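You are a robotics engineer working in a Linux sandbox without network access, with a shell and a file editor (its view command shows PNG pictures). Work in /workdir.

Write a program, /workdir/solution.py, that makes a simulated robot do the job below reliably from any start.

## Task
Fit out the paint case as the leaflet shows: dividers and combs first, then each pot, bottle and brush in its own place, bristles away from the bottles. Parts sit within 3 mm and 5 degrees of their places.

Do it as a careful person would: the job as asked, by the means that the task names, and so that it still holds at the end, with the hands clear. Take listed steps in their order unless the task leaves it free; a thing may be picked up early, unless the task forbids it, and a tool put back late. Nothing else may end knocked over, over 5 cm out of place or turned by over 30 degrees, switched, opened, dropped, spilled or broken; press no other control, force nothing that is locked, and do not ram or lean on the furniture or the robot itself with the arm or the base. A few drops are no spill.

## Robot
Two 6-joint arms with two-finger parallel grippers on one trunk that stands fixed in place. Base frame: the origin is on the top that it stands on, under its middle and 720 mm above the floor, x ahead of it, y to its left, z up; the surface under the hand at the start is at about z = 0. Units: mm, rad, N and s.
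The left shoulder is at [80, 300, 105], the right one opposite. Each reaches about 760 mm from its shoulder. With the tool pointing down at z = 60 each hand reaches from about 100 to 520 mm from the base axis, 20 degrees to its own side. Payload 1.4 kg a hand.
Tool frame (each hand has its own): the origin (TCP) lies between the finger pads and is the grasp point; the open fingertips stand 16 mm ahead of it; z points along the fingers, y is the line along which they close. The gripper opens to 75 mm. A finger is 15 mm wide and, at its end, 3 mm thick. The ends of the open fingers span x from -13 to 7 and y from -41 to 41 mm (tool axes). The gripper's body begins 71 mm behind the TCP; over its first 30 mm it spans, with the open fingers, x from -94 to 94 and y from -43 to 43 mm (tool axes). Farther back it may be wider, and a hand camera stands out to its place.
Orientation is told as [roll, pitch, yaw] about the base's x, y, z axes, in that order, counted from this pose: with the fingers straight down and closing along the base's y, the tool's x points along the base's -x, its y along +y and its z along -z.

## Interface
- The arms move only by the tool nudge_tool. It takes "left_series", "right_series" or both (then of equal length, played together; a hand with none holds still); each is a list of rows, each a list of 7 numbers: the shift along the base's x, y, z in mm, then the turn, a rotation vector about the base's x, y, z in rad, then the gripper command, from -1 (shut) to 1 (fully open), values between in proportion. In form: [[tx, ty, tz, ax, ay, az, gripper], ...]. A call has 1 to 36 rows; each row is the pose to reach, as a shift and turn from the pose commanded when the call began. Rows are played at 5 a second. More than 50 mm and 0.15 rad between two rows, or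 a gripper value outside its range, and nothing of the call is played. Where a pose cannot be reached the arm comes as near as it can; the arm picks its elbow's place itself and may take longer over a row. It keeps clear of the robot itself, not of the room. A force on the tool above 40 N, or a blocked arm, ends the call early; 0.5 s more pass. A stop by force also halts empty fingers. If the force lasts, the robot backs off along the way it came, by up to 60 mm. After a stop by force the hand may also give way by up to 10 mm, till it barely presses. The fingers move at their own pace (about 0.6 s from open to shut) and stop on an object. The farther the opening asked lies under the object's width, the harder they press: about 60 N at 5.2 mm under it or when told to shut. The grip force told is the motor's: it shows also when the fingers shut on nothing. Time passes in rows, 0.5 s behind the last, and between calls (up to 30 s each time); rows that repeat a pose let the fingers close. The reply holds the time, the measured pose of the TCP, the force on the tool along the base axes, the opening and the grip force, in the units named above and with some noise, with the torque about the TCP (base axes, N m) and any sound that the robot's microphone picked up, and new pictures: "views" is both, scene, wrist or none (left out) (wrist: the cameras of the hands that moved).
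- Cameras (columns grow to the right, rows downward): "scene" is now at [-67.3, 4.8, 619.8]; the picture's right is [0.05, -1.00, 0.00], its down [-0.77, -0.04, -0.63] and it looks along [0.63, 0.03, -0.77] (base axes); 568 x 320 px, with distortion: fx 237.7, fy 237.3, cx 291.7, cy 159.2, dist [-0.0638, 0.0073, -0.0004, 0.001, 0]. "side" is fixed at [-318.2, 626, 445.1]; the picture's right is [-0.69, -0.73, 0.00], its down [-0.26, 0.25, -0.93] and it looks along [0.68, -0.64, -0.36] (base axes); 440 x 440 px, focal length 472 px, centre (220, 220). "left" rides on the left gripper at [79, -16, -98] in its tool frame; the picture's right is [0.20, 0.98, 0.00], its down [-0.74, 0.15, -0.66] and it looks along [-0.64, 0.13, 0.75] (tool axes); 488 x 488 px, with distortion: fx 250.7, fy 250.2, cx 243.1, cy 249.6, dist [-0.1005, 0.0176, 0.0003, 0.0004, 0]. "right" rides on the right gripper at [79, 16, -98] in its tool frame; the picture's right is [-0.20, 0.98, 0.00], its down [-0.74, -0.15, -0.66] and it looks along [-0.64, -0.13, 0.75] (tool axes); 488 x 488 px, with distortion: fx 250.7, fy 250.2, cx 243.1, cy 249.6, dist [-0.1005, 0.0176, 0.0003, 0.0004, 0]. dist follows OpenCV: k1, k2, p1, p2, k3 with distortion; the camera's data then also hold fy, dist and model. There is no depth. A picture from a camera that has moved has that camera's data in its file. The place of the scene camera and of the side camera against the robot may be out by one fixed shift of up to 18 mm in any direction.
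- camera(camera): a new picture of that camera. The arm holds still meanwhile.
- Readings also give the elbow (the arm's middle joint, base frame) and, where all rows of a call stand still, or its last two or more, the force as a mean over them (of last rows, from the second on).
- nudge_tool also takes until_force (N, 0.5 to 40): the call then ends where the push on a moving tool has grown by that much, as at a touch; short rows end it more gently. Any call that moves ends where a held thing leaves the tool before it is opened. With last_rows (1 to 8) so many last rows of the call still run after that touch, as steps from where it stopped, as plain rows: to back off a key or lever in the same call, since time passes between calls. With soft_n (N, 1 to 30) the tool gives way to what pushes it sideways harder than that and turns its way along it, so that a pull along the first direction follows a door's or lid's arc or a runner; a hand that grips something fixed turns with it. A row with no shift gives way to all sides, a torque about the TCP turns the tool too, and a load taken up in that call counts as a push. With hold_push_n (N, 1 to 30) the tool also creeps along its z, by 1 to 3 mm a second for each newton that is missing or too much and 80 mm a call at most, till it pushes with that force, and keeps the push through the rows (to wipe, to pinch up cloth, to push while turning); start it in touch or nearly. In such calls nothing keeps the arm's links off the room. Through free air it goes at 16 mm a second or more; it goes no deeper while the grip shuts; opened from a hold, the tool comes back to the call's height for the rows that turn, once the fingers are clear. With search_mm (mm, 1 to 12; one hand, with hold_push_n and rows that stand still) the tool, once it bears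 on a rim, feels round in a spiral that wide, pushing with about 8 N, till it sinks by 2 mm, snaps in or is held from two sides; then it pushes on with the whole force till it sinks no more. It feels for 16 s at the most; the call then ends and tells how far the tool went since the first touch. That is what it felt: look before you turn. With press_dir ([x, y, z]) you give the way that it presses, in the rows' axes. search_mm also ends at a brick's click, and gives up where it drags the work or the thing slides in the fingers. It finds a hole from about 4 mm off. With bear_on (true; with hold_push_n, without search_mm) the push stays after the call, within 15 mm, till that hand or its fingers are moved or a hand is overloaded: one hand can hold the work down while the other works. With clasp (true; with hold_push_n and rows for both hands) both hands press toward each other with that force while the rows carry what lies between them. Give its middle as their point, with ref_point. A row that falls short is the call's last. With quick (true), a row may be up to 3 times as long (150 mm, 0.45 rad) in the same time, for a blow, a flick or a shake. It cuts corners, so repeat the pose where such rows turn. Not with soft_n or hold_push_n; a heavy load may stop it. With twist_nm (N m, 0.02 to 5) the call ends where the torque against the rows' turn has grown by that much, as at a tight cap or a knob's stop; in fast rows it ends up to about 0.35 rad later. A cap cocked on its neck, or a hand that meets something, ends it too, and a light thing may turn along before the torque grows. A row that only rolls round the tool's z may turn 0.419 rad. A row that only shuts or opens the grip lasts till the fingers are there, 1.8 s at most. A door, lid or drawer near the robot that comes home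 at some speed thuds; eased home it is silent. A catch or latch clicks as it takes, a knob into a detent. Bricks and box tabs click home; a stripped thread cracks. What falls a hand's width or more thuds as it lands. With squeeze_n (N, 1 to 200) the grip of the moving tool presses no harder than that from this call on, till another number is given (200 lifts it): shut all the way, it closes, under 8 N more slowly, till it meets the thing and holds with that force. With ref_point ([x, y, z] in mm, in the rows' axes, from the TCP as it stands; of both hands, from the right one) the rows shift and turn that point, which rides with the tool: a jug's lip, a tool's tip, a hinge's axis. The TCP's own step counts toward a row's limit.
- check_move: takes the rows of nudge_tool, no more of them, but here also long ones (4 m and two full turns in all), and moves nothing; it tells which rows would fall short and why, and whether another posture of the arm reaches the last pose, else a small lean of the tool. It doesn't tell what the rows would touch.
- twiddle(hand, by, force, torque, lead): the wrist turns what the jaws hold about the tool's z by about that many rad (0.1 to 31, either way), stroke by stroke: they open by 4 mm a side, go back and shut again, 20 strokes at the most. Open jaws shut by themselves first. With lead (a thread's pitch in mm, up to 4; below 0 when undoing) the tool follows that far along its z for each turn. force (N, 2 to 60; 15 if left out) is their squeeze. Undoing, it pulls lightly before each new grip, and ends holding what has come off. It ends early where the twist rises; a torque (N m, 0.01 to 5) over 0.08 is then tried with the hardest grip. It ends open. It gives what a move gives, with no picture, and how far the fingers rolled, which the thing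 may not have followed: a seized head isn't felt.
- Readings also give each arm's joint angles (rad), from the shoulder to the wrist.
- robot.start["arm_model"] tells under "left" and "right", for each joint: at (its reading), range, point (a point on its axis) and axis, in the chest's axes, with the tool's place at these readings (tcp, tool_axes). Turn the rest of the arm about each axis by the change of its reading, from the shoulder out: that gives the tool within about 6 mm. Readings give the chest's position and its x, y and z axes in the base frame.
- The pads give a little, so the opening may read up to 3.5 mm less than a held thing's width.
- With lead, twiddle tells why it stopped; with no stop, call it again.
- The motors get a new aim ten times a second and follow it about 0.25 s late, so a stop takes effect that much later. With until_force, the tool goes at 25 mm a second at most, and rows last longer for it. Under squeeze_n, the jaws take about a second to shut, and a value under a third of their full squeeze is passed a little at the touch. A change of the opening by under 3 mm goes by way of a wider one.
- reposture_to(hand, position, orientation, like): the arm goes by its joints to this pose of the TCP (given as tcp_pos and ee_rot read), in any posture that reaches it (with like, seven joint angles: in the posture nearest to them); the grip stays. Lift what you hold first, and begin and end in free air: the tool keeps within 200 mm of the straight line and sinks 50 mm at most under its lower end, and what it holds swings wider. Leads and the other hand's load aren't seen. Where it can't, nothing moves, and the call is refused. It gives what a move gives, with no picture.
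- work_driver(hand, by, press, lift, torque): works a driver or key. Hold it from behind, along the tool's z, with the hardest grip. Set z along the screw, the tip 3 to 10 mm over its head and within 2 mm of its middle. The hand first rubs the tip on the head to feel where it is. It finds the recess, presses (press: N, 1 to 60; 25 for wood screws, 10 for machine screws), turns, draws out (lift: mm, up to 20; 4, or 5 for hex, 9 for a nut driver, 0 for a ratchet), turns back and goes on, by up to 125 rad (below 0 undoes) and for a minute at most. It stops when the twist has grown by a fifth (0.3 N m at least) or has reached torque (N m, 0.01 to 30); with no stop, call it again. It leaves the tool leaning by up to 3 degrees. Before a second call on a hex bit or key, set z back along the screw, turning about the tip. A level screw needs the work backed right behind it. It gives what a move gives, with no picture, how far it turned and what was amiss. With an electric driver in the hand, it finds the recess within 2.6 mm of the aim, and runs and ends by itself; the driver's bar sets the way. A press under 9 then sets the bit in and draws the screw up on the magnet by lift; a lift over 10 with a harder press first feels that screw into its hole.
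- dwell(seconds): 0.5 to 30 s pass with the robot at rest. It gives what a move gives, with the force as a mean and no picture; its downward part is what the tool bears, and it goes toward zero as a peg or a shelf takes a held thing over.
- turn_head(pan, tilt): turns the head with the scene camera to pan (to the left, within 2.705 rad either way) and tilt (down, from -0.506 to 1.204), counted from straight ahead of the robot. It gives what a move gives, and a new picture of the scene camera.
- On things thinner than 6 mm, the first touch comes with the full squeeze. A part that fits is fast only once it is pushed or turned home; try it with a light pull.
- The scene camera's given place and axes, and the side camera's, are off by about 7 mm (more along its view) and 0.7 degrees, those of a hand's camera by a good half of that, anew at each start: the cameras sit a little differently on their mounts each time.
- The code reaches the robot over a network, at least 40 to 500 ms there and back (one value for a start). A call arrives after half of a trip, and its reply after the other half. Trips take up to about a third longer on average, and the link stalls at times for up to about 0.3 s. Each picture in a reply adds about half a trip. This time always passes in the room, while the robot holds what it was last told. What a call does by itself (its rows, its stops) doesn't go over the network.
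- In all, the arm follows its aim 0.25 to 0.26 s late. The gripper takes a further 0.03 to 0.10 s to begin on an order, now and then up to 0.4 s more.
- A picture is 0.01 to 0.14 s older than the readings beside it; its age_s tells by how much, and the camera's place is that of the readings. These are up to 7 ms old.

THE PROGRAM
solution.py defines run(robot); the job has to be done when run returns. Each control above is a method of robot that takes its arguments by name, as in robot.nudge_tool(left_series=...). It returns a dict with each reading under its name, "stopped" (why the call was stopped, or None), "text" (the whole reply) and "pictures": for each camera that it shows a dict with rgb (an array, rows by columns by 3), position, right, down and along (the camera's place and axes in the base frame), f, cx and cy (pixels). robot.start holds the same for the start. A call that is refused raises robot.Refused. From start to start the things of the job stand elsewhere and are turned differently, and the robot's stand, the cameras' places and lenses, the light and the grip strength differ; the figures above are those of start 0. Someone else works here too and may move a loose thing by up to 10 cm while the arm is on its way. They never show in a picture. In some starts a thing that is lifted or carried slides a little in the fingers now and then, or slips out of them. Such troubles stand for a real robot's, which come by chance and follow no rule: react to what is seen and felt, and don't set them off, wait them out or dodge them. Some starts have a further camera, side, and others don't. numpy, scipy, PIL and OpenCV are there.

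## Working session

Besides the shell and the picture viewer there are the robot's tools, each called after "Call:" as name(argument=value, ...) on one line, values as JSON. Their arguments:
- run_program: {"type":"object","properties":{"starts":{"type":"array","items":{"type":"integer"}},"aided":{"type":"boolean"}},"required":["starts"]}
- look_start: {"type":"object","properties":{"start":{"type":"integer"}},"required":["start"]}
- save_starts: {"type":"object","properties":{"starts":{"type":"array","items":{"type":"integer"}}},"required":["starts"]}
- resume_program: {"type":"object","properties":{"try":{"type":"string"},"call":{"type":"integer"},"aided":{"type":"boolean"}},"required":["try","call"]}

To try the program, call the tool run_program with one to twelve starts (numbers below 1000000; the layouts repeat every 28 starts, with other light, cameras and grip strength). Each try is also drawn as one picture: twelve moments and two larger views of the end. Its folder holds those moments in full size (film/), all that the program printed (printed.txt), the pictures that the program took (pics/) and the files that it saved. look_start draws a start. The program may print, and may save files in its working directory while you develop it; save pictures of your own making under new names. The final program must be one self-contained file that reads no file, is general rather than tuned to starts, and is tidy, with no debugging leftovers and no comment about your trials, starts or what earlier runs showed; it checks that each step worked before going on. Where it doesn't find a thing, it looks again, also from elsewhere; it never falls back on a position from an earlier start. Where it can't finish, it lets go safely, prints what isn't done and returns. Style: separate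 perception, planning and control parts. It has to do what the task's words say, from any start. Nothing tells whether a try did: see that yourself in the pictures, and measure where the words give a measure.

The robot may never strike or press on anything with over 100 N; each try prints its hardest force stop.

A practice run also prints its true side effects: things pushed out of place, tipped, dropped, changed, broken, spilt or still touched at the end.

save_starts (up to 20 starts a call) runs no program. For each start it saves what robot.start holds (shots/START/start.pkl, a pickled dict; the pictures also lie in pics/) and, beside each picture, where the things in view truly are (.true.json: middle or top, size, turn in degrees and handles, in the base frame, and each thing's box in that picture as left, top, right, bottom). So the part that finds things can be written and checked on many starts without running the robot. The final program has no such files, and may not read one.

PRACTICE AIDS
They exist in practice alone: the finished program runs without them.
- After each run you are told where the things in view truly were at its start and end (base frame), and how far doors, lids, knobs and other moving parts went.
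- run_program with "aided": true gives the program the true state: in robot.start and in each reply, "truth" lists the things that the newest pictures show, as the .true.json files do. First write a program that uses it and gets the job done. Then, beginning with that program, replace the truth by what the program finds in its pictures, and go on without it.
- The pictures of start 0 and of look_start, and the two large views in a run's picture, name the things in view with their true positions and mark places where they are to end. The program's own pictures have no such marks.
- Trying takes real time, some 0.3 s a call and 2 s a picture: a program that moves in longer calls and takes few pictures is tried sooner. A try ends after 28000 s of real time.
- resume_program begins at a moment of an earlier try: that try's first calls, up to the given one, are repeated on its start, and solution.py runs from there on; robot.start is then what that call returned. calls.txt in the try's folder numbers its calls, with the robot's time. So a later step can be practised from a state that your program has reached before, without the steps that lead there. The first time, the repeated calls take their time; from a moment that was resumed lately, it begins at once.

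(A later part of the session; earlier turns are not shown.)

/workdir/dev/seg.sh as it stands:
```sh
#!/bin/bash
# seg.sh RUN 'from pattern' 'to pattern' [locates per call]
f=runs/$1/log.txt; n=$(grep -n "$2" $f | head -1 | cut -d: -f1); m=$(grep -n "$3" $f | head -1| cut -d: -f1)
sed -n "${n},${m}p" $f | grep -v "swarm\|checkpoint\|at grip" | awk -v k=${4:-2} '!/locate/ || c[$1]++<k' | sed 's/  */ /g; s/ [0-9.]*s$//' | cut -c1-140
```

Call:
run_program(starts=[76,77,78,79,80,81,82,83,84,85,86,87], aided=true)

```text
start 76: the program ran to its end; ended at 1398 s after 745 calls; force stops 0; side effects: none; picture: runs/044_start76/film.png
truly, at the start (base frame, mm): wooden paint case middle [387.0, 120.0, 22.0], turned -91.0 degrees; long divider middle [183.0, 118.0, 20.0], turned -88.0 degrees; short divider middle [398.0, 464.0, 20.0], turned -80.0 degrees; short divider middle [405.0, 428.0, 20.0], turned -80.0 degrees; short divider middle [411.0, 393.0, 20.0], turned -80.0 degrees; short divider middle [418.0, 358.0, 20.0], turned -80.0 degrees; short divider middle [424.0, 322.0, 20.0], turned -80.0 degrees; brush comb middle [254.0, 139.0, 15.0], turned 169.0 degrees; brush comb middle [252.0, -88.0, 15.0], turned -151.0 degrees; red paint pot middle [131.0, -135.0, 28.0], turned -2.0 degrees; orange paint pot middle [313.0, -206.0, 28.0], turned 107.0 degrees; yellow paint pot middle [337.0, -133.0, 28.0], turned -86.0 degrees; green paint pot middle [407.0, -167.0, 28.0], turned 25.0 degrees; blue paint pot middle [116.0, -60.0, 28.0], turned 111.0 degrees; purple paint pot middle [123.0, 92.0, 28.0], turned -114.0 degrees; oil bottle middle [149.0, -275.0, 37.0], turned -171.0 degrees
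truly, at the end (base frame, mm): wooden paint case middle [387.0, 120.0, 22.0], turned -91.0 degrees; long divider middle [424.0, 120.0, 27.0], turned -91.0 degrees; short divider middle [444.0, 210.0, 27.0], turned -90.0 degrees; short divider middle [443.0, 165.0, 27.0], turned -90.0 degrees; short divider middle [442.0, 120.0, 27.0], turned -90.0 degrees; short divider middle [442.0, 75.0, 27.0], turned -91.0 degrees; short divider middle [441.0, 30.0, 27.0], turned -91.0 degrees; brush comb middle [354.0, 181.0, 20.0], turned -91.0 degrees; brush comb middle [354.0, 86.0, 20.0], turned -91.0 degrees; red paint pot middle [451.0, 234.0, 40.0], turned 71.0 degrees; orange paint pot middle [450.0, 187.0, 40.0], turned 107.0 degrees; yellow paint pot middle [450.0, 143.0, 40.0], turned -87.0 degrees; green paint pot middle [448.0, 97.0, 40.0], turned 9.0 degrees; blue paint pot middle [448.0, 53.0, 40.0], turned 49.0 degrees; purple paint pot middle [449.0, 5.0, 40.0], turned -176.0 degrees; oil bottle middle [149.0, -275.0, 37.0], turned -171.0 degrees
Try 1: the blue pot isn't in its place.
Try 1: the purple pot isn't in its place.
Try 1: the oil bottle is out of reach.
Try 2: the oil bottle is out of reach.
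Try 1: the red brush isn't in its place.
Try 1: the right arm was stopped: out of reach.
Try 2: the oil bottle is out of reach.
Try 3: the oil bottle is out of reach.
Try 1: the oil bottle is out of reach.
Try 2: the oil bottle is out of reach.
Not done: oil bottle.
calls 745 wall 1253

start 77: the program ran to its end; ended at 1086 s after 618 calls; force stops 0; side effects: none; picture: runs/044_start77/film.png
truly, at the start (base frame, mm): wooden paint case middle [372.0, 222.0, 22.0], turned -90.0 degrees; long divider middle [190.0, 184.0, 20.0], turned -89.0 degrees; short divider middle [448.0, 581.0, 20.0], turned -84.0 degrees; short divider middle [452.0, 545.0, 20.0], turned -84.0 degrees; short divider middle [456.0, 510.0, 20.0], turned -84.0 degrees; short divider middle [460.0, 474.0, 20.0], turned -84.0 degrees; short divider middle [464.0, 438.0, 20.0], turned -84.0 degrees; brush comb middle [239.0, 245.0, 15.0], turned 174.0 degrees; brush comb middle [86.0, 129.0, 15.0], turned -19.0 degrees; red paint pot middle [361.0, -126.0, 28.0], turned -33.0 degrees; orange paint pot middle [317.0, 19.0, 28.0], turned 21.0 degrees; yellow paint pot middle [91.0, -140.0, 28.0], turned -85.0 degrees; green paint pot middle [102.0, -35.0, 28.0], turned 94.0 degrees; blue paint pot middle [385.0, -38.0, 28.0], turned 38.0 degrees; purple paint pot middle [265.0, -51.0, 28.0], turned -3.0 degrees; oil bottle middle [237.0, 89.0, 37.0], turned 43.0 degrees
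truly, at the end (base frame, mm): wooden paint case middle [372.0, 222.0, 22.0], turned -90.0 degrees; long divider middle [409.0, 222.0, 27.0], turned -90.0 degrees; short divider middle [428.0, 312.0, 27.0], turned -90.0 degrees; short divider middle [428.0, 267.0, 27.0], turned -90.0 degrees; short divider middle [428.0, 223.0, 27.0], turned -90.0 degrees; short divider middle [428.0, 178.0, 27.0], turned -90.0 degrees; short divider middle [428.0, 132.0, 27.0], turned -90.0 degrees; brush comb middle [339.0, 282.0, 20.0], turned -90.0 degrees; brush comb middle [339.0, 187.0, 20.0], turned 90.0 degrees; red paint pot middle [434.0, 337.0, 40.0], turned -18.0 degrees; orange paint pot middle [434.0, 291.0, 40.0], turned 21.0 degrees; yellow paint pot middle [435.0, 246.0, 40.0], turned -40.0 degrees; green paint pot middle [433.0, 199.0, 40.0], turned -176.0 degrees; blue paint pot middle [435.0, 157.0, 40.0], turned 38.0 degrees; purple paint pot middle [435.0, 107.0, 40.0], turned 12.0 degrees; oil bottle middle [314.0, 112.0, 49.0], turned 28.0 degrees
Try 1: the green pot isn't in its place.
The paint case is fitted out.
calls 618 wall 1018

start 78: the program ran to its end; ended at 1318 s after 670 calls; force stops 0; side effects: none; picture: runs/044_start78/film.png
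truly, at the start (base frame, mm): wooden paint case middle [385.0, 155.0, 22.0], turned -91.0 degrees; long divider middle [194.0, 120.0, 20.0], turned -94.0 degrees; short divider middle [400.0, 519.0, 20.0], turned -78.0 degrees; short divider middle [408.0, 484.0, 20.0], turned -78.0 degrees; short divider middle [416.0, 449.0, 20.0], turned -78.0 degrees; short divider middle [423.0, 414.0, 20.0], turned -78.0 degrees; short divider middle [431.0, 379.0, 20.0], turned -78.0 degrees; brush comb middle [331.0, 378.0, 15.0], turned 5.0 degrees; brush comb middle [157.0, -88.0, 15.0], turned -100.0 degrees; red paint pot middle [247.0, -118.0, 28.0], turned -68.0 degrees; orange paint pot middle [337.0, -219.0, 28.0], turned -42.0 degrees; yellow paint pot middle [60.0, 113.0, 28.0], turned -48.0 degrees; green paint pot middle [571.0, -173.0, 28.0], turned -95.0 degrees; blue paint pot middle [506.0, -133.0, 28.0], turned -46.0 degrees; purple paint pot middle [372.0, -110.0, 28.0], turned -151.0 degrees; oil bottle middle [143.0, -18.0, 37.0], turned -152.0 degrees
truly, at the end (base frame, mm): wooden paint case middle [385.0, 155.0, 22.0], turned -91.0 degrees; long divider middle [422.0, 154.0, 27.0], turned -91.0 degrees; short divider middle [441.0, 245.0, 27.0], turned -90.0 degrees; short divider middle [441.0, 200.0, 27.0], turned -91.0 degrees; short divider middle [440.0, 155.0, 27.0], turned -90.0 degrees; short divider middle [440.0, 109.0, 27.0], turned -90.0 degrees; short divider middle [439.0, 64.0, 27.0], turned -90.0 degrees; brush comb middle [353.0, 216.0, 20.0], turned -91.0 degrees; brush comb middle [351.0, 120.0, 20.0], turned -91.0 degrees; red paint pot middle [448.0, 268.0, 40.0], turned -38.0 degrees; orange paint pot middle [447.0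, 223.0, 40.0], turned -27.0 degrees; yellow paint pot middle [448.0, 177.0, 40.0], turned -30.0 degrees; green paint pot middle [447.0, 133.0, 40.0], turned -82.0 degrees; blue paint pot middle [446.0, 86.0, 40.0], turned -2.0 degrees; purple paint pot middle [446.0, 42.0, 40.0], turned -121.0 degrees; oil bottle middle [325.0, 44.0, 49.0], turned 148.0 degrees
Try 1: the orange pot isn't in its place.
Try 1: the left arm was stopped: stopped in row 10 (left hand): the held thing left the tool; the commanded pose is now the measured one.
The yellow pot slipped out of the fingers.
Try 1: the green pot isn't in its place.
The paint case is fitted out.
calls 670 wall 1169

start 79: the program ran to its end; ended at 1324 s after 688 calls; force stops 0; side effects: none; picture: runs/044_start79/film.png
truly, at the start (base frame, mm): wooden paint case middle [366.0, -103.0, 22.0], turned -91.0 degrees; long divider middle [155.0, -72.0, 20.0], turned -84.0 degrees; short divider middle [406.0, 306.0, 20.0], turned -79.0 degrees; short divider middle [413.0, 270.0, 20.0], turned -79.0 degrees; short divider middle [420.0, 235.0, 20.0], turned -79.0 degrees; short divider middle [427.0, 200.0, 20.0], turned -79.0 degrees; short divider middle [434.0, 164.0, 20.0], turned -79.0 degrees; brush comb middle [205.0, 2.0, 15.0], turned -5.0 degrees; brush comb middle [227.0, -135.0, 15.0], turned 15.0 degrees; red paint pot middle [354.0, -399.0, 28.0], turned -3.0 degrees; orange paint pot middle [154.0, -279.0, 28.0], turned -31.0 degrees; yellow paint pot middle [208.0, -473.0, 28.0], turned 100.0 degrees; green paint pot middle [304.0, -533.0, 28.0], turned -27.0 degrees; blue paint pot middle [429.0, -312.0, 28.0], turned -5.0 degrees; purple paint pot middle [65.0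, -83.0, 28.0], turned 17.0 degrees; oil bottle middle [224.0, -371.0, 37.0], turned -174.0 degrees
truly, at the end (base frame, mm): wooden paint case middle [366.0, -103.0, 22.0], turned -91.0 degrees; long divider middle [403.0, -104.0, 27.0], turned -91.0 degrees; short divider middle [424.0, -15.0, 27.0], turned -92.0 degrees; short divider middle [423.0, -60.0, 27.0], turned -92.0 degrees; short divider middle [421.0, -104.0, 27.0], turned -91.0 degrees; short divider middle [420.0, -150.0, 27.0], turned -91.0 degrees; short divider middle [419.0, -195.0, 27.0], turned -91.0 degrees; brush comb middle [332.0, -138.0, 20.0], turned -92.0 degrees; brush comb middle [335.0, -42.0, 20.0], turned -92.0 degrees; red paint pot middle [429.0, 9.0, 40.0], turned 40.0 degrees; orange paint pot middle [430.0, -37.0, 40.0], turned 58.0 degrees; yellow paint pot middle [428.0, -81.0, 40.0], turned -111.0 degrees; green paint pot middle [426.0, -127.0, 40.0], turned 76.0 degrees; blue paint pot middle [424.0, -172.0, 40.0], turned 54.0 degrees; purple paint pot middle [426.0, -220.0, 40.0], turned -59.0 degrees; oil bottle middle [305.0, -212.0, 49.0], turned -40.0 degrees
The paint case is fitted out.
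calls 688 wall 1232

start 80: the program ran to its end; ended at 1199 s after 861 calls; force stops 0; side effects: none; picture: runs/044_start80/film.png
truly, at the start (base frame, mm): wooden paint case middle [316.0, 150.0, 22.0], turned -83.0 degrees; long divider middle [138.0, 150.0, 20.0], turned -90.0 degrees; short divider middle [349.0, 505.0, 20.0], turned -82.0 degrees; short divider middle [354.0, 469.0, 20.0], turned -82.0 degrees; short divider middle [359.0, 433.0, 20.0], turned -82.0 degrees; short divider middle [364.0, 398.0, 20.0], turned -82.0 degrees; short divider middle [370.0, 362.0, 20.0], turned -82.0 degrees; brush comb middle [177.0, 247.0, 15.0], turned -4.0 degrees; brush comb middle [32.0, 120.0, 15.0], turned -68.0 degrees; red paint pot middle [52.0, -150.0, 28.0], turned 51.0 degrees; orange paint pot middle [158.0, -165.0, 28.0], turned -147.0 degrees; yellow paint pot middle [173.0, -240.0, 28.0], turned -12.0 degrees; green paint pot middle [282.0, -184.0, 28.0], turned 109.0 degrees; blue paint pot middle [424.0, -212.0, 28.0], turned -158.0 degrees; purple paint pot middle [207.0, -61.0, 28.0], turned -136.0 degrees; oil bottle middle [342.0, -105.0, 37.0], turned -148.0 degrees
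truly, at the end (base frame, mm): wooden paint case middle [316.0, 150.0, 22.0], turned -83.0 degrees; long divider middle [353.0, 154.0, 27.0], turned -83.0 degrees; short divider middle [361.0, 246.0, 27.0], turned -83.0 degrees; short divider middle [366.0, 201.0, 27.0], turned -83.0 degrees; short divider middle [372.0, 157.0, 27.0], turned -83.0 degrees; short divider middle [377.0, 112.0, 27.0], turned -83.0 degrees; short divider middle [382.0, 67.0, 27.0], turned -83.0 degrees; brush comb middle [276.0, 206.0, 20.0], turned 97.0 degrees; brush comb middle [288.0, 111.0, 20.0], turned -83.0 degrees; red paint pot middle [365.0, 270.0, 40.0], turned 103.0 degrees; orange paint pot middle [370.0, 225.0, 40.0], turned -65.0 degrees; yellow paint pot middle [376.0, 181.0, 40.0], turned 39.0 degrees; green paint pot middle [380.0, 135.0, 40.0], turned 86.0 degrees; blue paint pot middle [385.0, 90.0, 40.0], turned -106.0 degrees; purple paint pot middle [391.0, 45.0, 40.0], turned -129.0 degrees; oil bottle middle [271.0, 33.0, 49.0], turned -126.0 degrees
Try 1: the left arm was stopped: out of reach.
Try 1: the purple pot isn't in its place.
The paint case is fitted out.
calls 861 wall 1119

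start 81: the program ran to its end; ended at 2614 s after 1306 calls; force stops 0; side effects: none; picture: runs/044_start81/film.png
truly, at the start (base frame, mm): wooden paint case middle [373.0, 5.0, 22.0], turned -86.0 degrees; long divider middle [184.0, 62.0, 20.0], turned -92.0 degrees; short divider middle [415.0, 379.0, 20.0], turned -74.0 degrees; short divider middle [425.0, 344.0, 20.0], turned -74.0 degrees; short divider middle [435.0, 310.0, 20.0], turned -74.0 degrees; short divider middle [445.0, 275.0, 20.0], turned -74.0 degrees; short divider middle [455.0, 241.0, 20.0], turned -74.0 degrees; brush comb middle [243.0, 54.0, 15.0], turned -5.0 degrees; brush comb middle [229.0, -80.0, 15.0], turned 20.0 degrees; red paint pot middle [520.0, -283.0, 28.0], turned 61.0 degrees; orange paint pot middle [184.0, -186.0, 28.0], turned -31.0 degrees; yellow paint pot middle [125.0, -93.0, 28.0], turned 175.0 degrees; green paint pot middle [391.0, -345.0, 28.0], turned 102.0 degrees; blue paint pot middle [118.0, -27.0, 28.0], turned -116.0 degrees; purple paint pot middle [312.0, -239.0, 28.0], turned -174.0 degrees; oil bottle middle [203.0, -321.0, 37.0], turned -88.0 degrees
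truly, at the end (base frame, mm): wooden paint case middle [373.0, 5.0, 22.0], turned -86.0 degrees; long divider middle [410.0, 8.0, 27.0], turned -86.0 degrees; short divider middle [423.0, 98.0, 27.0], turned -86.0 degrees; short divider middle [426.0, 53.0, 27.0], turned -86.0 degrees; short divider middle [429.0, 8.0, 27.0], turned -86.0 degrees; short divider middle [432.0, -36.0, 27.0], turned -87.0 degrees; short divider middle [435.0, -81.0, 27.0], turned -86.0 degrees; brush comb middle [343.0, -32.0, 20.0], turned -87.0 degrees; brush comb middle [337.0, 62.0, 20.0], turned 94.0 degrees; red paint pot middle [427.0, 121.0, 40.0], turned 110.0 degrees; orange paint pot middle [432.0, 78.0, 40.0], turned -27.0 degrees; yellow paint pot middle [433.0, 30.0, 40.0], turned -137.0 degrees; green paint pot middle [439.0, -14.0, 40.0], turned 166.0 degrees; blue paint pot middle [440.0, -58.0, 40.0], turned 145.0 degrees; purple paint pot middle [443.0, -105.0, 40.0], turned -125.0 degrees; oil bottle middle [323.0, -109.0, 49.0], turned 112.0 degrees
Try 1: the yellow pot isn't in its place.
Try 1: the blue pot isn't in its place.
Try 1: the blue brush isn't in its place.
Try 1: the red brush isn't in its place.
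Try 2: the red brush can't be made out.
Try 3: the red brush can't be made out.
Try 4: the red brush can't be made out.
Try 5: the red brush can't be made out.
Try 6: the red brush can't be lined up with its place.
Try 7: the red brush doesn't go in.
Try 1: the red brush isn't in its place.
Try 1: the blue brush isn't in its place.
The paint case is fitted out.
calls 1306 wall 2761

start 82: the program ran to its end; ended at 1256 s after 699 calls; force stops 0; side effects: none; picture: runs/044_start82/film.png
truly, at the start (base frame, mm): wooden paint case middle [344.0, 118.0, 22.0], turned -90.0 degrees; long divider middle [198.0, 140.0, 20.0], turned -104.0 degrees; short divider middle [483.0, 491.0, 20.0], turned -121.0 degrees; short divider middle [464.0, 460.0, 20.0], turned -121.0 degrees; short divider middle [446.0, 429.0, 20.0], turned -121.0 degrees; short divider middle [427.0, 398.0, 20.0], turned -121.0 degrees; short divider middle [408.0, 367.0, 20.0], turned -121.0 degrees; brush comb middle [96.0, 75.0, 15.0], turned -47.0 degrees; brush comb middle [117.0, -138.0, 15.0], turned 173.0 degrees; red paint pot middle [351.0, -258.0, 28.0], turned -95.0 degrees; orange paint pot middle [378.0, -148.0, 28.0], turned -2.0 degrees; yellow paint pot middle [572.0, -198.0, 28.0], turned 102.0 degrees; green paint pot middle [228.0, -315.0, 28.0], turned -116.0 degrees; blue paint pot middle [288.0, -215.0, 28.0], turned 172.0 degrees; purple paint pot middle [360.0, -319.0, 28.0], turned -6.0 degrees; oil bottle middle [136.0, -53.0, 37.0], turned 67.0 degrees
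truly, at the end (base frame, mm): wooden paint case middle [344.0, 118.0, 22.0], turned -90.0 degrees; long divider middle [381.0, 118.0, 27.0], turned -90.0 degrees; short divider middle [399.0, 208.0, 27.0], turned -90.0 degrees; short divider middle [399.0, 163.0, 27.0], turned -90.0 degrees; short divider middle [399.0, 118.0, 27.0], turned -90.0 degrees; short divider middle [399.0, 73.0, 27.0], turned -90.0 degrees; short divider middle [400.0, 28.0, 27.0], turned -90.0 degrees; brush comb middle [311.0, 177.0, 20.0], turned 90.0 degrees; brush comb middle [310.0, 82.0, 20.0], turned -90.0 degrees; red paint pot middle [406.0, 230.0, 40.0], turned -94.0 degrees; orange paint pot middle [406.0, 185.0, 40.0], turned 14.0 degrees; yellow paint pot middle [408.0, 140.0, 40.0], turned 117.0 degrees; green paint pot middle [405.0, 96.0, 40.0], turned 20.0 degrees; blue paint pot middle [407.0, 49.0, 40.0], turned -112.0 degrees; purple paint pot middle [406.0, 3.0, 40.0], turned 54.0 degrees; oil bottle middle [286.0, 7.0, 49.0], turned 7.0 degrees
Try 1: the red pot isn't in its place.
Try 1: the orange pot isn't in its place.
Try 1: the green pot isn't in its place.
The paint case is fitted out.
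calls 699 wall 1152

start 83: the program ran to its end; ended at 1149 s after 605 calls; force stops 0; side effects: none; picture: runs/044_start83/film.png
truly, at the start (base frame, mm): wooden paint case middle [371.0, -100.0, 22.0], turned -90.0 degrees; long divider middle [191.0, -128.0, 20.0], turned -91.0 degrees; short divider middle [396.0, 263.0, 20.0], turned -74.0 degrees; short divider middle [406.0, 229.0, 20.0], turned -74.0 degrees; short divider middle [416.0, 194.0, 20.0], turned -74.0 degrees; short divider middle [426.0, 160.0, 20.0], turned -74.0 degrees; short divider middle [436.0, 125.0, 20.0], turned -74.0 degrees; brush comb middle [232.0, -54.0, 15.0], turned -1.0 degrees; brush comb middle [222.0, -319.0, 15.0], turned -179.0 degrees; red paint pot middle [226.0, -424.0, 28.0], turned 57.0 degrees; orange paint pot middle [315.0, -500.0, 28.0], turned 102.0 degrees; yellow paint pot middle [274.0, -289.0, 28.0], turned 149.0 degrees; green paint pot middle [126.0, -447.0, 28.0], turned -78.0 degrees; blue paint pot middle [317.0, -377.0, 28.0], turned 63.0 degrees; purple paint pot middle [462.0, -492.0, 28.0], turned -128.0 degrees; oil bottle middle [389.0, -447.0, 37.0], turned 19.0 degrees
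truly, at the end (base frame, mm): wooden paint case middle [371.0, -100.0, 22.0], turned -90.0 degrees; long divider middle [408.0, -100.0, 27.0], turned 90.0 degrees; short divider middle [427.0, -10.0, 27.0], turned -90.0 degrees; short divider middle [427.0, -55.0, 27.0], turned -90.0 degrees; short divider middle [427.0, -100.0, 27.0], turned -90.0 degrees; short divider middle [427.0, -145.0, 27.0], turned -90.0 degrees; short divider middle [427.0, -190.0, 27.0], turned -90.0 degrees; brush comb middle [339.0, -135.0, 20.0], turned -90.0 degrees; brush comb middle [339.0, -40.0, 20.0], turned -90.0 degrees; red paint pot middle [434.0, 12.0, 40.0], turned 116.0 degrees; orange paint pot middle [435.0, -33.0, 40.0], turned -153.0 degrees; yellow paint pot middle [434.0, -77.0, 40.0], turned -106.0 degrees; green paint pot middle [434.0, -123.0, 40.0], turned 87.0 degrees; blue paint pot middle [433.0, -169.0, 40.0], turned 138.0 degrees; purple paint pot middle [434.0, -214.0, 40.0], turned -39.0 degrees; oil bottle middle [313.0, -211.0, 49.0], turned 94.0 degrees
The paint case is fitted out.
calls 605 wall 1115

start 84: the program ran to its end; ended at 2179 s after 1640 calls; force stops 0; side effects: none; picture: runs/044_start84/film.png
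truly, at the start (base frame, mm): wooden paint case middle [383.0, 7.0, 22.0], turned -88.0 degrees; long divider middle [189.0, 43.0, 20.0], turned -93.0 degrees; short divider middle [426.0, 330.0, 20.0], turned -84.0 degrees; short divider middle [430.0, 294.0, 20.0], turned -84.0 degrees; short divider middle [434.0, 258.0, 20.0], turned -84.0 degrees; short divider middle [438.0, 222.0, 20.0], turned -84.0 degrees; short divider middle [443.0, 187.0, 20.0], turned -84.0 degrees; brush comb middle [111.0, 72.0, 15.0], turned -2.0 degrees; brush comb middle [112.0, -105.0, 15.0], turned 3.0 degrees; red paint pot middle [178.0, -274.0, 28.0], turned -89.0 degrees; orange paint pot middle [167.0, -374.0, 28.0], turned 99.0 degrees; yellow paint pot middle [239.0, -142.0, 28.0], turned 76.0 degrees; green paint pot middle [427.0, -404.0, 28.0], turned 171.0 degrees; blue paint pot middle [126.0, -194.0, 28.0], turned 4.0 degrees; purple paint pot middle [345.0, -276.0, 28.0], turned -94.0 degrees; oil bottle middle [436.0, -216.0, 37.0], turned 24.0 degrees
truly, at the end (base frame, mm): wooden paint case middle [378.0, 7.0, 22.0], turned -90.0 degrees; long divider middle [415.0, 8.0, 27.0], turned -90.0 degrees; short divider middle [434.0, 98.0, 27.0], turned -90.0 degrees; short divider middle [433.0, 52.0, 27.0], turned -90.0 degrees; short divider middle [433.0, 8.0, 27.0], turned -91.0 degrees; short divider middle [433.0, -38.0, 27.0], turned -90.0 degrees; short divider middle [433.0, -83.0, 27.0], turned -91.0 degrees; brush comb middle [345.0, 68.0, 20.0], turned 89.0 degrees; brush comb middle [345.0, -27.0, 20.0], turned 90.0 degrees; red paint pot middle [442.0, 120.0, 40.0], turned 15.0 degrees; orange paint pot middle [442.0, 76.0, 40.0], turned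 18.0 degrees; yellow paint pot middle [439.0, 31.0, 40.0], turned 91.0 degrees; green paint pot middle [439.0, -17.0, 40.0], turned -171.0 degrees; blue paint pot middle [441.0, -62.0, 40.0], turned -71.0 degrees; purple paint pot middle [439.0, -106.0, 40.0], turned -34.0 degrees; oil bottle middle [319.0, -102.0, 49.0], turned 54.0 degrees
Try 1: the long divider doesn't go in.
Try 2: the long divider doesn't go in.
Try 1: the right arm was stopped: stopped in row 8 (right hand): the held thing left the tool; the commanded pose is now the measured one.
The orange pot slipped out of the fingers.
Try 2: the left arm was stopped: stopped in row 11 (left hand): the held thing left the tool; the commanded pose is now the measured one.
The orange pot slipped out of the fingers.
Try 3: the left arm was stopped: stopped in row 4 (left hand): the held thing left the tool; the commanded pose is now the measured one.
The orange pot slipped out of the fingers.
Try 1: the right arm was stopped: stopped in row 10 (right hand): the held thing left the tool; the commanded pose is now the measured one.
The green pot slipped out of the fingers.
Try 2: the green pot isn't in its place.
Try 1: the brown bottle isn't in its place.
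Try 2: the right arm can't reach.
The paint case is fitted out.
calls 1640 wall 1952

start 85: the program ran to its end; ended at 1028 s after 590 calls; force stops 0; side effects: none; picture: runs/044_start85/film.png
truly, at the start (base frame, mm): wooden paint case middle [379.0, 325.0, 22.0], turned -92.0 degrees; long divider middle [197.0, 239.0, 20.0], turned -86.0 degrees; short divider middle [429.0, 679.0, 20.0], turned -101.0 degrees; short divider middle [423.0, 644.0, 20.0], turned -101.0 degrees; short divider middle [416.0, 608.0, 20.0], turned -101.0 degrees; short divider middle [409.0, 573.0, 20.0], turned -101.0 degrees; short divider middle [403.0, 538.0, 20.0], turned -101.0 degrees; brush comb middle [250.0, 376.0, 15.0], turned 5.0 degrees; brush comb middle [318.0, 117.0, 15.0], turned -127.0 degrees; red paint pot middle [129.0, 173.0, 28.0], turned 49.0 degrees; orange paint pot middle [248.0, -140.0, 28.0], turned 30.0 degrees; yellow paint pot middle [380.0, -57.0, 28.0], turned 151.0 degrees; green paint pot middle [435.0, 64.0, 28.0], turned 148.0 degrees; blue paint pot middle [448.0, -21.0, 28.0], turned -3.0 degrees; purple paint pot middle [314.0, -124.0, 28.0], turned -10.0 degrees; oil bottle middle [340.0, 21.0, 37.0], turned -81.0 degrees
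truly, at the end (base frame, mm): wooden paint case middle [377.0, 324.0, 22.0], turned -93.0 degrees; long divider middle [414.0, 323.0, 27.0], turned 87.0 degrees; short divider middle [437.0, 411.0, 27.0], turned -93.0 degrees; short divider middle [435.0, 367.0, 27.0], turned -93.0 degrees; short divider middle [433.0, 322.0, 27.0], turned -93.0 degrees; short divider middle [431.0, 277.0, 27.0], turned -93.0 degrees; short divider middle [428.0, 231.0, 27.0], turned -93.0 degrees; brush comb middle [342.0, 290.0, 20.0], turned -93.0 degrees; brush comb middle [347.0, 386.0, 20.0], turned -93.0 degrees; red paint pot middle [444.0, 435.0, 40.0], turned 31.0 degrees; orange paint pot middle [441.0, 390.0, 40.0], turned 58.0 degrees; yellow paint pot middle [440.0, 344.0, 40.0], turned 133.0 degrees; green paint pot middle [438.0, 300.0, 40.0], turned -124.0 degrees; blue paint pot middle [437.0, 256.0, 40.0], turned 100.0 degrees; purple paint pot middle [435.0, 208.0, 40.0], turned 107.0 degrees; oil bottle middle [314.0, 216.0, 49.0], turned 6.0 degrees
Try 1: the long divider doesn't go in.
The paint case is fitted out.
calls 590 wall 1044

start 86: the program ran to its end; ended at 986 s after 563 calls; force stops 0; side effects: none; picture: runs/044_start86/film.png
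truly, at the start (base frame, mm): wooden paint case middle [368.0, 196.0, 22.0], turned -94.0 degrees; long divider middle [200.0, 149.0, 20.0], turned -91.0 degrees; short divider middle [412.0, 559.0, 20.0], turned -83.0 degrees; short divider middle [416.0, 523.0, 20.0], turned -83.0 degrees; short divider middle [420.0, 487.0, 20.0], turned -83.0 degrees; short divider middle [425.0, 451.0, 20.0], turned -83.0 degrees; short divider middle [429.0, 416.0, 20.0], turned -83.0 degrees; brush comb middle [229.0, 291.0, 15.0], turned -4.0 degrees; brush comb middle [240.0, 130.0, 15.0], turned 0.0 degrees; red paint pot middle [252.0, -111.0, 28.0], turned 129.0 degrees; orange paint pot middle [535.0, -99.0, 28.0], turned -123.0 degrees; yellow paint pot middle [128.0, 75.0, 28.0], turned 153.0 degrees; green paint pot middle [229.0, -235.0, 28.0], turned 69.0 degrees; blue paint pot middle [329.0, -14.0, 28.0], turned 90.0 degrees; purple paint pot middle [505.0, -180.0, 28.0], turned 33.0 degrees; oil bottle middle [414.0, -205.0, 37.0], turned 10.0 degrees
truly, at the end (base frame, mm): wooden paint case middle [368.0, 196.0, 22.0], turned -95.0 degrees; long divider middle [405.0, 193.0, 27.0], turned -95.0 degrees; short divider middle [430.0, 282.0, 27.0], turned -94.0 degrees; short divider middle [427.0, 237.0, 27.0], turned -95.0 degrees; short divider middle [424.0, 191.0, 27.0], turned -94.0 degrees; short divider middle [420.0, 147.0, 27.0], turned -94.0 degrees; short divider middle [416.0, 102.0, 27.0], turned -94.0 degrees; brush comb middle [340.0, 259.0, 20.0], turned 85.0 degrees; brush comb middle [332.0, 163.0, 20.0], turned 85.0 degrees; red paint pot middle [439.0, 305.0, 40.0], turned 169.0 degrees; orange paint pot middle [436.0, 260.0, 40.0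], turned -158.0 degrees; yellow paint pot middle [432.0, 214.0, 40.0], turned 178.0 degrees; green paint pot middle [429.0, 169.0, 40.0], turned 50.0 degrees; blue paint pot middle [426.0, 124.0, 40.0], turned 86.0 degrees; purple paint pot middle [422.0, 77.0, 40.0], turned 88.0 degrees; oil bottle middle [301.0, 91.0, 49.0], turned 36.0 degrees
The paint case is fitted out.
calls 563 wall 993

start 87: the program ran to its end; ended at 1743 s after 832 calls; force stops 0; side effects: none; picture: runs/044_start87/film.png
truly, at the start (base frame, mm): wooden paint case middle [365.0, -111.0, 22.0], turned -91.0 degrees; long divider middle [151.0, -123.0, 20.0], turned -80.0 degrees; short divider middle [400.0, 230.0, 20.0], turned -90.0 degrees; short divider middle [400.0, 194.0, 20.0], turned -90.0 degrees; short divider middle [400.0, 158.0, 20.0], turned -90.0 degrees; short divider middle [400.0, 122.0, 20.0], turned -90.0 degrees; short divider middle [400.0, 86.0, 20.0], turned -90.0 degrees; brush comb middle [238.0, -23.0, 15.0], turned 0.0 degrees; brush comb middle [232.0, -201.0, 15.0], turned -165.0 degrees; red paint pot middle [253.0, -408.0, 28.0], turned -32.0 degrees; orange paint pot middle [364.0, -402.0, 28.0], turned -178.0 degrees; yellow paint pot middle [481.0, -525.0, 28.0], turned -149.0 degrees; green paint pot middle [388.0, -320.0, 28.0], turned -74.0 degrees; blue paint pot middle [261.0, -502.0, 28.0], turned 132.0 degrees; purple paint pot middle [125.0, -522.0, 28.0], turned -34.0 degrees; oil bottle middle [222.0, -307.0, 37.0], turned 73.0 degrees
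truly, at the end (base frame, mm): wooden paint case middle [363.0, -113.0, 22.0], turned -92.0 degrees; long divider middle [400.0, -114.0, 27.0], turned -92.0 degrees; short divider middle [421.0, -24.0, 27.0], turned -91.0 degrees; short divider middle [420.0, -69.0, 27.0], turned -91.0 degrees; short divider middle [419.0, -114.0, 27.0], turned -91.0 degrees; short divider middle [418.0, -159.0, 27.0], turned -91.0 degrees; short divider middle [416.0, -205.0, 27.0], turned -91.0 degrees; brush comb middle [330.0, -147.0, 20.0], turned -92.0 degrees; brush comb middle [332.0, -51.0, 20.0], turned 88.0 degrees; red paint pot middle [426.0, -1.0, 40.0], turned -36.0 degrees; orange paint pot middle [427.0, -46.0, 40.0], turned -75.0 degrees; yellow paint pot middle [426.0, -90.0, 40.0], turned -45.0 degrees; green paint pot middle [424.0, -136.0, 40.0], turned -30.0 degrees; blue paint pot middle [424.0, -182.0, 40.0], turned -125.0 degrees; purple paint pot middle [423.0, -226.0, 40.0], turned 100.0 degrees; oil bottle middle [302.0, -221.0, 49.0], turned 41.0 degrees
Try 1: the long divider doesn't go in.
Try 1: the red pot isn't in its place.
Try 2: the red pot isn't in its place.
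Try 3: the red pot isn't in its place.
Try 1: the green pot isn't in its place.
Try 2: the green pot isn't in its place.
Try 1: the blue brush isn't in its place.
The paint case is fitted out.
calls 832 wall 1488
```

```bash
cd /workdir; cp final_a.py solution.py; grep -E "oil bottle|!!|calibrated" runs/044_start76/log.txt | grep -v "locate\|checkpoint" | cut -c1-420; sed -n 1,226p src/60_planning.py
```

```text
5 found oil bottle [ 141.42 -280.86   -0.49] 0.87 1.33
25 calibrated right 6 [1.11 0.81 0.74 0.63 1.86 0.84] [ 0.34  0.37  0.07 -3.63  2.03 -0.73] [12.27  7.33 -0.02]
50 calibrated left 5 [0.56 0.69 0.48 0.45 0.39] [-0.19 -0.34  0.26  2.32 -0.63 -3.61] [-0.33 -0.42 -0.  ]
511 plan oil bottle right 3.48 True 46 [ 0.  0. 50.  0.  0.  0.]
526 plan oil bottle None inf False None None
526 TROUBLE oil bottle the oil bottle is out of reach
542 plan oil bottle None inf False None None
542 TROUBLE oil bottle the oil bottle is out of reach
666 plan oil bottle right 3.83 True 46 [ 0.  0. 50.  0.  0.  0.]
667 !! nudge_tool None ["right hand out of reach, approached as far as the arm can: row 7 (row 7: the arm would meet the robot's body; short by 6.0 mm and 0.035 rad)"]
667 TROUBLE oil bottle the right arm was stopped: out of reach
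681 plan oil bottle None inf False None None
681 TROUBLE oil bottle the oil bottle is out of reach
697 plan oil bottle None inf False None None
697 TROUBLE oil bottle the oil bottle is out of reach
704 plan oil bottle right 4.35 True 46 [ 0.  0. 50.  0.  0.  0.]
719 plan oil bottle None inf False None None
719 TROUBLE oil bottle the oil bottle is out of reach
737 plan oil bottle None inf False None None
737 TROUBLE oil bottle the oil bottle is out of reach


# =============================================================================
# Planning: room to move
# =============================================================================

AMPLE = 40.0
LINK_RADIUS, UPPER_ARM_RADIUS = 42.0, 35.0
FINGER_BULK = {side: shape.cloud(6) for side, shape in FINGERS.items()}
PALM_BULK = PALM.cloud(18)
TUCKED = np.array([0, 0.05, 1.55, 1.4, np.pi / 2, 0])
PARKED = np.array([-2.2, 0.5, 1.15, 1.4, np.pi / 2, 0])


class Room:
    """Tells how far an arm, with its load, keeps from everything else.

    The other arm is parked, unless its posture and opening are given.
    """

    def __init__(self, world, arm, opening, load=None, seat=None, without=(), other=(PARKED, FULL_OPENING)):
        self.arm = arm
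        solids = [*world.solids([load, *without]), *world.bounds, (SHOULDER[arm.hand], SAME),
                  (SHOULDER_ROOM[arm.other.hand], SAME), *arm.other.solids(*other)]
        self.solids = [(shape, inverse(pose)) for shape, pose in solids]
        self.balls = np.array([(*apply(pose, shape.middle), shape.radius) for shape, pose in solids])
        camera = CAMERA_MOUNT[arm.hand][:3, 3]
        bracket = np.linspace(camera + (3, 0, -3), (0, 0, -110), 4)
        plain = [points + side * opening / 2 * Y for side, points in FINGER_BULK.items()] + [PALM_BULK]
        self.sway = 0.0  # how far a long load's end may swing if it turns in the fingers
        if load:
            plain.append(apply(seat, load.bulk))
            self.sway = 0.16 * max(0.0, norm(plain[-1]).max() - 60)
        self.points = np.vstack([bracket, *plain])
        self.radii = np.r_[[20.0] * len(bracket), np.zeros(len(self.points) - len(bracket))]
        # A few hubs stand for the points around them, to rule most of them out quickly.
        self.hubs = np.unique(np.floor(self.points / 45), axis=0, return_index=True)[1]
        spans, self.hub_of = cKDTree(self.points[self.hubs]).query(self.points)
        self.spans = spans + self.radii

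    def at(self, q):
        joints = chain(q, self.arm.hand)[1]
        links = np.vstack([np.linspace(joints[2], joints[3], 5), joints[4]])
        points = apply(self.arm.calibration.tool(q), self.points)
        hubs = np.vstack([points[self.hubs], links])
        above = np.minimum(points[:, 2], from_line(points, *joints[1:3]) - UPPER_ARM_RADIUS)
        least = min(AMPLE + self.sway, (above - self.radii).min(), links[:, 2].min() - LINK_RADIUS)
        gaps = norm(self.balls[:, None, :3] - hubs).min(1) - self.balls[:, 3] - self.spans.max()
        for shape, back in itertools.compress(self.solids, gaps < least):
            distances = shape.distance(apply(back, hubs))
            if shape is not SHOULDER[self.arm.hand]:
                least = min(least, distances[-len(links):].min() - LINK_RADIUS)
            near = distances[self.hub_of] - self.spans < least
            if near.any():
                least = min(least, (shape.distance(apply(back, points[near])) - self.radii[near]).min())
        return least

    def along(self, postures):
        """The least room along postures, as far as the first that has none."""
        least = AMPLE
        for q in postures:
            least = min(least, self.at(q)) if least > 0 else least
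        return least

    def from_body(self, q):
        """How far the hand keeps from the trunk, the shoulders and its own upper arm; and how far from the plinths."""
        tool, joints = chain(q, self.arm.hand)
        points = apply(tool, self.points)
        gaps = [shape.distance(points) for shape in (TRUNK, *SHOULDER.values())]
        gaps.append(from_line(points, *joints[1:3]) - UPPER_ARM_RADIUS)
        return (np.min(gaps, 0) - self.radii).min(), (PLINTHS.distance(points) - self.radii).min()


def steps_between(a, b, hand, shift, turn):
    """Postures from a (left out) to b, no farther apart at the tool than shift and turn."""
    poses = [forward(q, hand) for q in np.linspace(a, b, 7)]
    motions = np.array([difference(*pair) for pair in zip(poses, poses[1:])])
    turning = max(6 * norm(motions[:, 3:]).max(), np.abs(b - a).max())
    count = int(max(6 * norm(motions[:, :3]).max() / shift, turning / turn)) + 1
    return list(np.linspace(a, b, count + 1)[1:])


def stopovers(arm, start, goal):
    """Growing sets of postures by way of which an arm may get from one posture to another."""
    shoulder, ends = np.eye(6)[1], (start, goal)
    tucks = [np.r_[q[0], TUCKED[1:]] for q in ends]
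    postures = [q - lift * shoulder for q in (*ends, *tucks) for lift in (0.12, 0.25, 0.4)]
    yield postures
    postures += [arm.calibration.joints(raised(arm.calibration.tool(q), up)) for q in ends for up in (40, 90, 150)]
    for _ in range(3):
        for share in RANDOM.uniform(-0.3, 1.3, 25).clip(0, 1):
            near = start + share * (goal - start) + RANDOM.normal(size=6) * (0.25, 0.2, 0.3, 0.25, 0.15, 0.5)
            postures.append(near - 0.2 * shoulder)
        yield [q for q in postures if joint_margin(q) > 0.1]


def shortest_way(postures, clear):
    """The shortest chain of postures from the first to the second whose legs are all clear, or None."""
    lengths = norm((postures[:, None] - postures) * (2, 2, 2, 1, 1, 0.7)) + 0.05
    while True:
        way, onward = [0], dijkstra(lengths, indices=1, return_predecessors=True)[1]
        while way[-1] > 1 or way == [0]:
            way.append(onward[way[-1]])
        if way[-1] < 0:
            return None
        blocked = next(((a, b) for a, b in zip(way, way[1:]) if not clear(*map(tuple, postures[sorted((a, b))]))), None)
        if blocked is None:
            return postures[way]
        lengths[blocked] = lengths[blocked[::-1]] = np.inf


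def plan_route(room, goal):
    """Postures that lead from where the arm is to the goal by a clear way, or else None.

    Near its ends the way may be as narrow as they are. Where there is no other, a narrower way will do.
    """
    arm, ends = room.arm, (room.arm.q, goal)
    at_ends = np.array([room.at(q) for q in ends])
    end_points = np.array([forward(q, arm.hand)[:3, 3] for q in ends])

    @functools.cache
    def gaps(q):
        return room.at(np.array(q)), norm(end_points - forward(np.array(q), arm.hand)[:3, 3])

    def clear(q, extra, slack):
        gap, from_ends = gaps(q)
        return gap + slack >= min(25 + extra, (at_ends + (0.15 + extra / 70) * from_ends).min() - 2)

    @functools.cache
    def leg(a, b):
        steps = steps_between(np.array(a), np.array(b), arm.hand, 20, 0.08)
        return [tuple(q) for q in (*steps[::-4], *steps)]

    sets = [np.array([*ends, *others]) for others in stopovers(arm, *ends)]
    for size, *needs in ((0, room.sway, 0), (1, room.sway, 0), (2, room.sway / 2, 0), (2, 0, 0), (2, 0, 6), (3, 0, 12)):
        postures = sets[size][[clear(tuple(q), *needs) for q in sets[size]]]
        way = shortest_way(postures, lambda a, b: all(clear(q, *needs) for q in leg(a, b)))
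        if way is not None:
            return list(way[1:])
    return None


# =============================================================================
# Planning: viewpoints, grips and stances
# =============================================================================

LEANS = (0.15, 0.0, 0.3, 0.45, 0.6, 0.75, 0.9, -0.2, -0.4)
LOOK_BACK = 60.0
HOVER = 30.0
LIFT = 25.0
RELAY_COST = 3.0
HANDS_APART = 12.0
LEAST_GAP = 8.0
# A part goes from source to target: its place, a spot on the way (relay), or a pose in the air where the other hand
# takes it in the grip onward.
Transfer = collections.namedtuple("Transfer", "cost arm grip source target relay onward", defaults=[None])
NO_TRANSFER = Transfer(np.inf, None, None, None, None, False)


def cheapest(*transfers):
    return min(transfers, key=lambda transfer: transfer.cost)


def strain(q):
    """How awkward a posture is; infinite where it is out of reach."""
    margin = joint_margin(q)
    if margin < 0.06:
        return np.inf
    spare = (UPPER_ARM + FOREARM) * (1 - np.cos((q[2] - ELBOW_BEND) / 2))  # how much farther the arm could stretch
    if spare < 6:
        return np.inf
    return (10 * max(0.0, 0.3 - margin) ** 2 + (max(0.0, 40 - spare) / 25) ** 2
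            + 0.1 * abs(q[5]) + 0.2 * abs(q[4] - np.pi / 2) + 2 * max(0.0, q[0] - 1.2))


def backed_off(tool, distance):
    return tool @ frame(-distance * Z)


def in_field(camera, points):
    local = apply(inverse(camera), points)
    return (np.abs(local[:, :2]) < 0.9 * local[:, 2:]).all(1)


def viewpoints(world, arm, points, count, distance):
    """Differing postures, well clear of everything, in which the hand's camera sees the points from about so far."""
    room, mount = Room(world, arm, FULL_OPENING), arm.calibration.mount
    base, middle = arm.base * (1, 1, 0), points.mean(0)
    azimuth, span = np.arctan2(*(middle - base)[1::-1]), norm(middle - base)
    gripper, found = gripper_shape(FULL_OPENING), []
    for _ in range(900):
        radius = np.clip(span + RANDOM.uniform(-170, 30), 230, 520)
        position = base + radius * circle(1, azimuth + RANDOM.normal() * 0.2)[0] + RANDOM.uniform(125, 230) * Z
        tool = hand_pose(position, np.arctan2(*(middle - position)[1::-1]) + RANDOM.normal() * 0.5,
                         RANDOM.uniform(-0.1, 0.7), RANDOM.normal() * 0.2)
        q = arm.calibration.joints(tool)
        if joint_margin(q) > 0.12:
            seen = in_field(tool @ mount, points) & ~gripper.hides(mount[:3, 3], apply(inverse(tool), points), 3.0)
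            found.append((seen.mean() * min(1.0, distance / norm(points - (tool @ mount)[:3, 3]).mean()), q))
    chosen = []
    while found and len(chosen) < count:
        merits = [merit * min([0.7] + [norm(q - other) for other in chosen]) for merit, q in found]
        q = found.pop(int(np.argmax(merits)))[1]
        if room.at(q) > 30:
            chosen.append(q)
    return chosen


def grips_of(part):
    """The ways to grip a part: their costs, and the tool's pose in the part's frame."""
    return [(cost + 2 * (lean - LEANS[0]) ** 2, hand_pose(point, yaw, lean))
            for point, cost in part.grips.items() for yaw in (0, np.pi)[:2 - part.round] for lean in LEANS]


def righting_grips(part):
    """Ways to grip a fallen pot or bottle: from any side, or by its two ends."""
    grips = [(0.02 * abs(z - 36), backed_off(hand_pose((0, 0, z), 0, lean), 7))
             for z in (16, 26, 36, 44) for lean in np.linspace(-2.4, 2.4, 33)]
    lying = frame(part.shape.middle) @ inverse(LYING)
    ends = [(0.5, lying @ backed_off(hand_pose(0 * Z, yaw, 0), 9)) for yaw in (np.pi / 2, -np.pi / 2)]
    return grips + ends if part.shape.size[2] + part.gap < FULL_OPENING else grips


def grips_along(part, attitude, shares):
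    """Ways to grip a flat part that rests in an attitude, at some shares of the way from its middle to its ends."""
    half, reach = abs(attitude[2, :3] @ part.shape.size) / 2, min(part.shape.size[0] / 2 - 6, 67.5)
```

```bash
cd /workdir; dev/seg.sh 044_start81 'done green brush' "red brush can't be made" 2 | cut -c1-120 | head -70
```

```text
665 plan red brush left 1.62 False 18.80 [-10. 0. 8. 0.24 -0. 3.13]
668 locate ['brush rack'] e0.81 c0.91 s1.95 sh0.94 [-0.17 -2.38 -1.23 -0.06 -0.17 0.08]
668 locate ['red brush'] e0.84 c0.80 s1.69 sh0.82 [ 0.01 0.09 0.16 -0.01 -0.09 -0.12]
671 width 7.70 [-0.64 0.51 -0.27 0.28 0.13 -0.02]
675 locate ['red brush'] e0.83 c0.85 s0.89 sh0.35 [ 1.26 0.28 0.37 -0.01 -4.91 0.2 ]
675 locate ['red brush'] e0.79 c0.90 s0.90 sh0.35 [-0.42 -0.01 1.43 -0. -0.05 0.11]
678 locate ['red brush'] e0.80 c0.77 s0.86 sh0.35 [ 0.48 0.17 -1.05 -0. -2.18 0.12]
678 locate ['case'] e0.68 c0.45 s1.07 sh0.55 [ 0.33 1.5 1.17 -0.23 -0.01 0.27]
679 over [-0.42 -0.4 -1.8 ]
680 step 0 [-0.26 0.46 2.98] slack 5.50 [0.09 0.06 0.28]
683 home 0.41 [-0.13 -0.43 3.99 0.09 0.07 -0.01]
688 locate ['case'] e0.70 c0.46 s1.06 sh0.61 [-1.62 -1.35 1.27 -0.14 -0.06 -0.3 ]
688 locate ['red brush'] e0.81 c0.92 s1.62 sh0.68 [-2.42 0.77 0.39 0.01 -0.95 -0.46]
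688 measured red brush [-0.55 -2.96 0.12 -0.06 -0. -0.39]
691 locate ['case'] e0.78 c0.49 s1.31 sh0.84 [ 1.63 -0.12 0.51 -0.05 -0.24 0.13]
691 locate ['red brush'] e0.70 c0.91 s1.72 sh0.86 [-0.04 0.51 0.43 -0.01 0.85 -0.44]
691 measured red brush [-0.93 -2.63 0.23 -0.05 -0. -0.32]
694 locate ['case'] e0.79 c0.56 s1.50 sh0.97 [ 0.25 0.44 0.84 0.01 -0.12 0.09]
694 locate ['red brush'] e0.83 c0.93 s1.63 sh0.50 [-0.49 0.22 -1.13 0. -0.83 -0.08]
694 measured red brush [-0.49 -2.51 0.08 -0.03 -0. -0.42]
694 inspected red brush [-0.55 -2.63 0.12 -0.05 -0. -0.39]
694 TROUBLE red brush the red brush isn't in its place
698 plan red brush left 3.50 False 18.80 [14. 0. 8. 0.24 -0. 3.13]
702 locate ['case'] e0.64 c0.46 s1.09 sh0.58 [-0.72 1.38 -0.01 0.03 0.05 -0.02]
702 locate ['case'] e0.64 c0.46 s1.06 sh0.58 [-1.69 4.18 -0.01 0.03 0.05 -0.67]
705 locate ['case'] e0.75 c0.49 s1.64 sh0.97 [-0.13 -0.12 -1.08 -0.2 -0.16 0.08]
705 locate ['case'] e0.75 c0.49 s1.61 sh0.97 [ 3.5 10.33 -1.09 -0.2 -0.17 -0.57]
705 plan red brush left 3.46 False 18.80 [14. 0. 8. 0.24 -0. 3.13]
708 locate ['case'] e0.64 c0.46 s1.08 sh0.59 [-1.61 -0.32 -0.03 0.01 -0.04 -0.2 ]
708 locate ['case'] e0.65 c0.45 s1.07 sh0.59 [-2.6 2.56 -0.03 0.02 -0.03 -0.75]
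712 locate ['case'] e0.74 c0.53 s1.37 sh0.91 [-0.32 -0.03 1.19 -0.02 -0.13 -0.03]
712 locate ['case'] e0.74 c0.54 s1.37 sh0.91 [ 0.27 -8.17 1.19 -0.03 -0.13 -9.76]
712 plan red brush left 3.50 False 18.80 [14. 0. 8. 0.24 -0. 3.13]
716 locate ['case'] e0.64 c0.44 s1.05 sh0.59 [-0.33 1.37 -0.01 -0. 0.08 -0.13]
716 locate ['case'] e0.64 c0.44 s1.06 sh0.59 [-1.3 4.17 -0.03 0.01 0.07 -0.72]
720 locate ['case'] e0.69 c0.57 s1.39 sh0.84 [ 0.92 2.39 -0.64 0.27 0. -0.01]
720 locate ['case'] e0.69 c0.56 s1.41 sh0.84 [-0.37 1.19 -0.64 0.27 -0. -0.6 ]
720 plan red brush left 3.50 False 18.80 [14. 0. 8. 0.24 -0. 3.13]
724 locate ['case'] e0.65 c0.44 s1.04 sh0.54 [-2.5 -2.48 0.38 0.04 0.08 -0.3 ]
724 locate ['case'] e0.65 c0.43 s1.04 sh0.54 [4.54 3.25 0.38 0.03 0.08 3.68]
727 locate ['case'] e0.73 c0.55 s1.61 sh0.92 [ 0.1 -2.34 -0.46 -0.32 -0.1 -0.03]
727 locate ['case'] e0.73 c0.56 s1.61 sh0.92 [ 3.43 4.02 -0.46 -0.33 -0.1 -0.63]
727 plan red brush left 3.47 False 18.80 [14. 0. 8. 0.24 -0. 3.13]
730 locate ['case'] e0.64 c0.44 s1.04 sh0.55 [-2.4 -0.43 0.69 -0. 0.02 -0.17]
730 locate ['case'] e0.63 c0.45 s1.06 sh0.55 [-3.1 2.32 0.37 -0.2 -0.06 -0.91]
733 locate ['case'] e0.72 c0.54 s1.64 sh0.88 [ 0.04 -0.12 -0.66 -0.32 -0.06 0.04]
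733 locate ['case'] e0.72 c0.55 s1.63 sh0.88 [ 6.86 1.99 -0.68 -0.32 -0.07 3.98]
733 plan red brush left 3.47 False 18.80 [14. 0. 8. 0.24 -0. 3.13]
736 locate ['case'] e0.65 c0.46 s1.08 sh0.58 [-2.67 -0.1 -0.03 0.07 0.04 -0.28]
736 locate ['case'] e0.64 c0.45 s1.07 sh0.58 [-3.63 2.84 -0.03 0.07 0.06 -0.86]
739 locate ['case'] e0.72 c0.53 s1.70 sh0.94 [ 0.33 -0.09 -0.93 -0.14 -0.15 0.08]
739 locate ['case'] e0.72 c0.52 s1.67 sh0.94 [ 7.16 6.04 -0.94 -0.14 -0.15 4.07]
739 plan red brush left 3.47 False 18.80 [14. 0. 8. 0.24 -0. 3.13]
742 locate ['case'] e0.64 c0.44 s1.05 sh0.58 [-2.61 -0.38 -0.63 -0.13 -0.06 -0.39]
742 locate ['case'] e0.64 c0.45 s1.05 sh0.58 [-3.87 2.78 -0.32 0.08 -0.01 -0.84]
746 locate ['case'] e0.75 c0.62 s1.45 sh0.85 [-1.1 -0.12 0.76 0.16 -0.06 -0.23]
746 locate ['case'] e0.75 c0.62 s1.50 sh0.85 [-2.42 -1.25 0.76 0.15 -0.07 -0.74]
746 plan red brush left 3.51 False 18.80 [14. 0. 8. 0.24 -0. 3.13]
750 locate ['case'] e0.63 c0.45 s1.07 sh0.60 [-0.67 1.82 0.07 0.04 0.14 0.01]
750 locate ['case'] e0.63 c0.44 s1.06 sh0.60 [-1.62 4.57 0.08 0.05 0.15 -0.73]
750 TROUBLE red brush the red brush can't be made out
```

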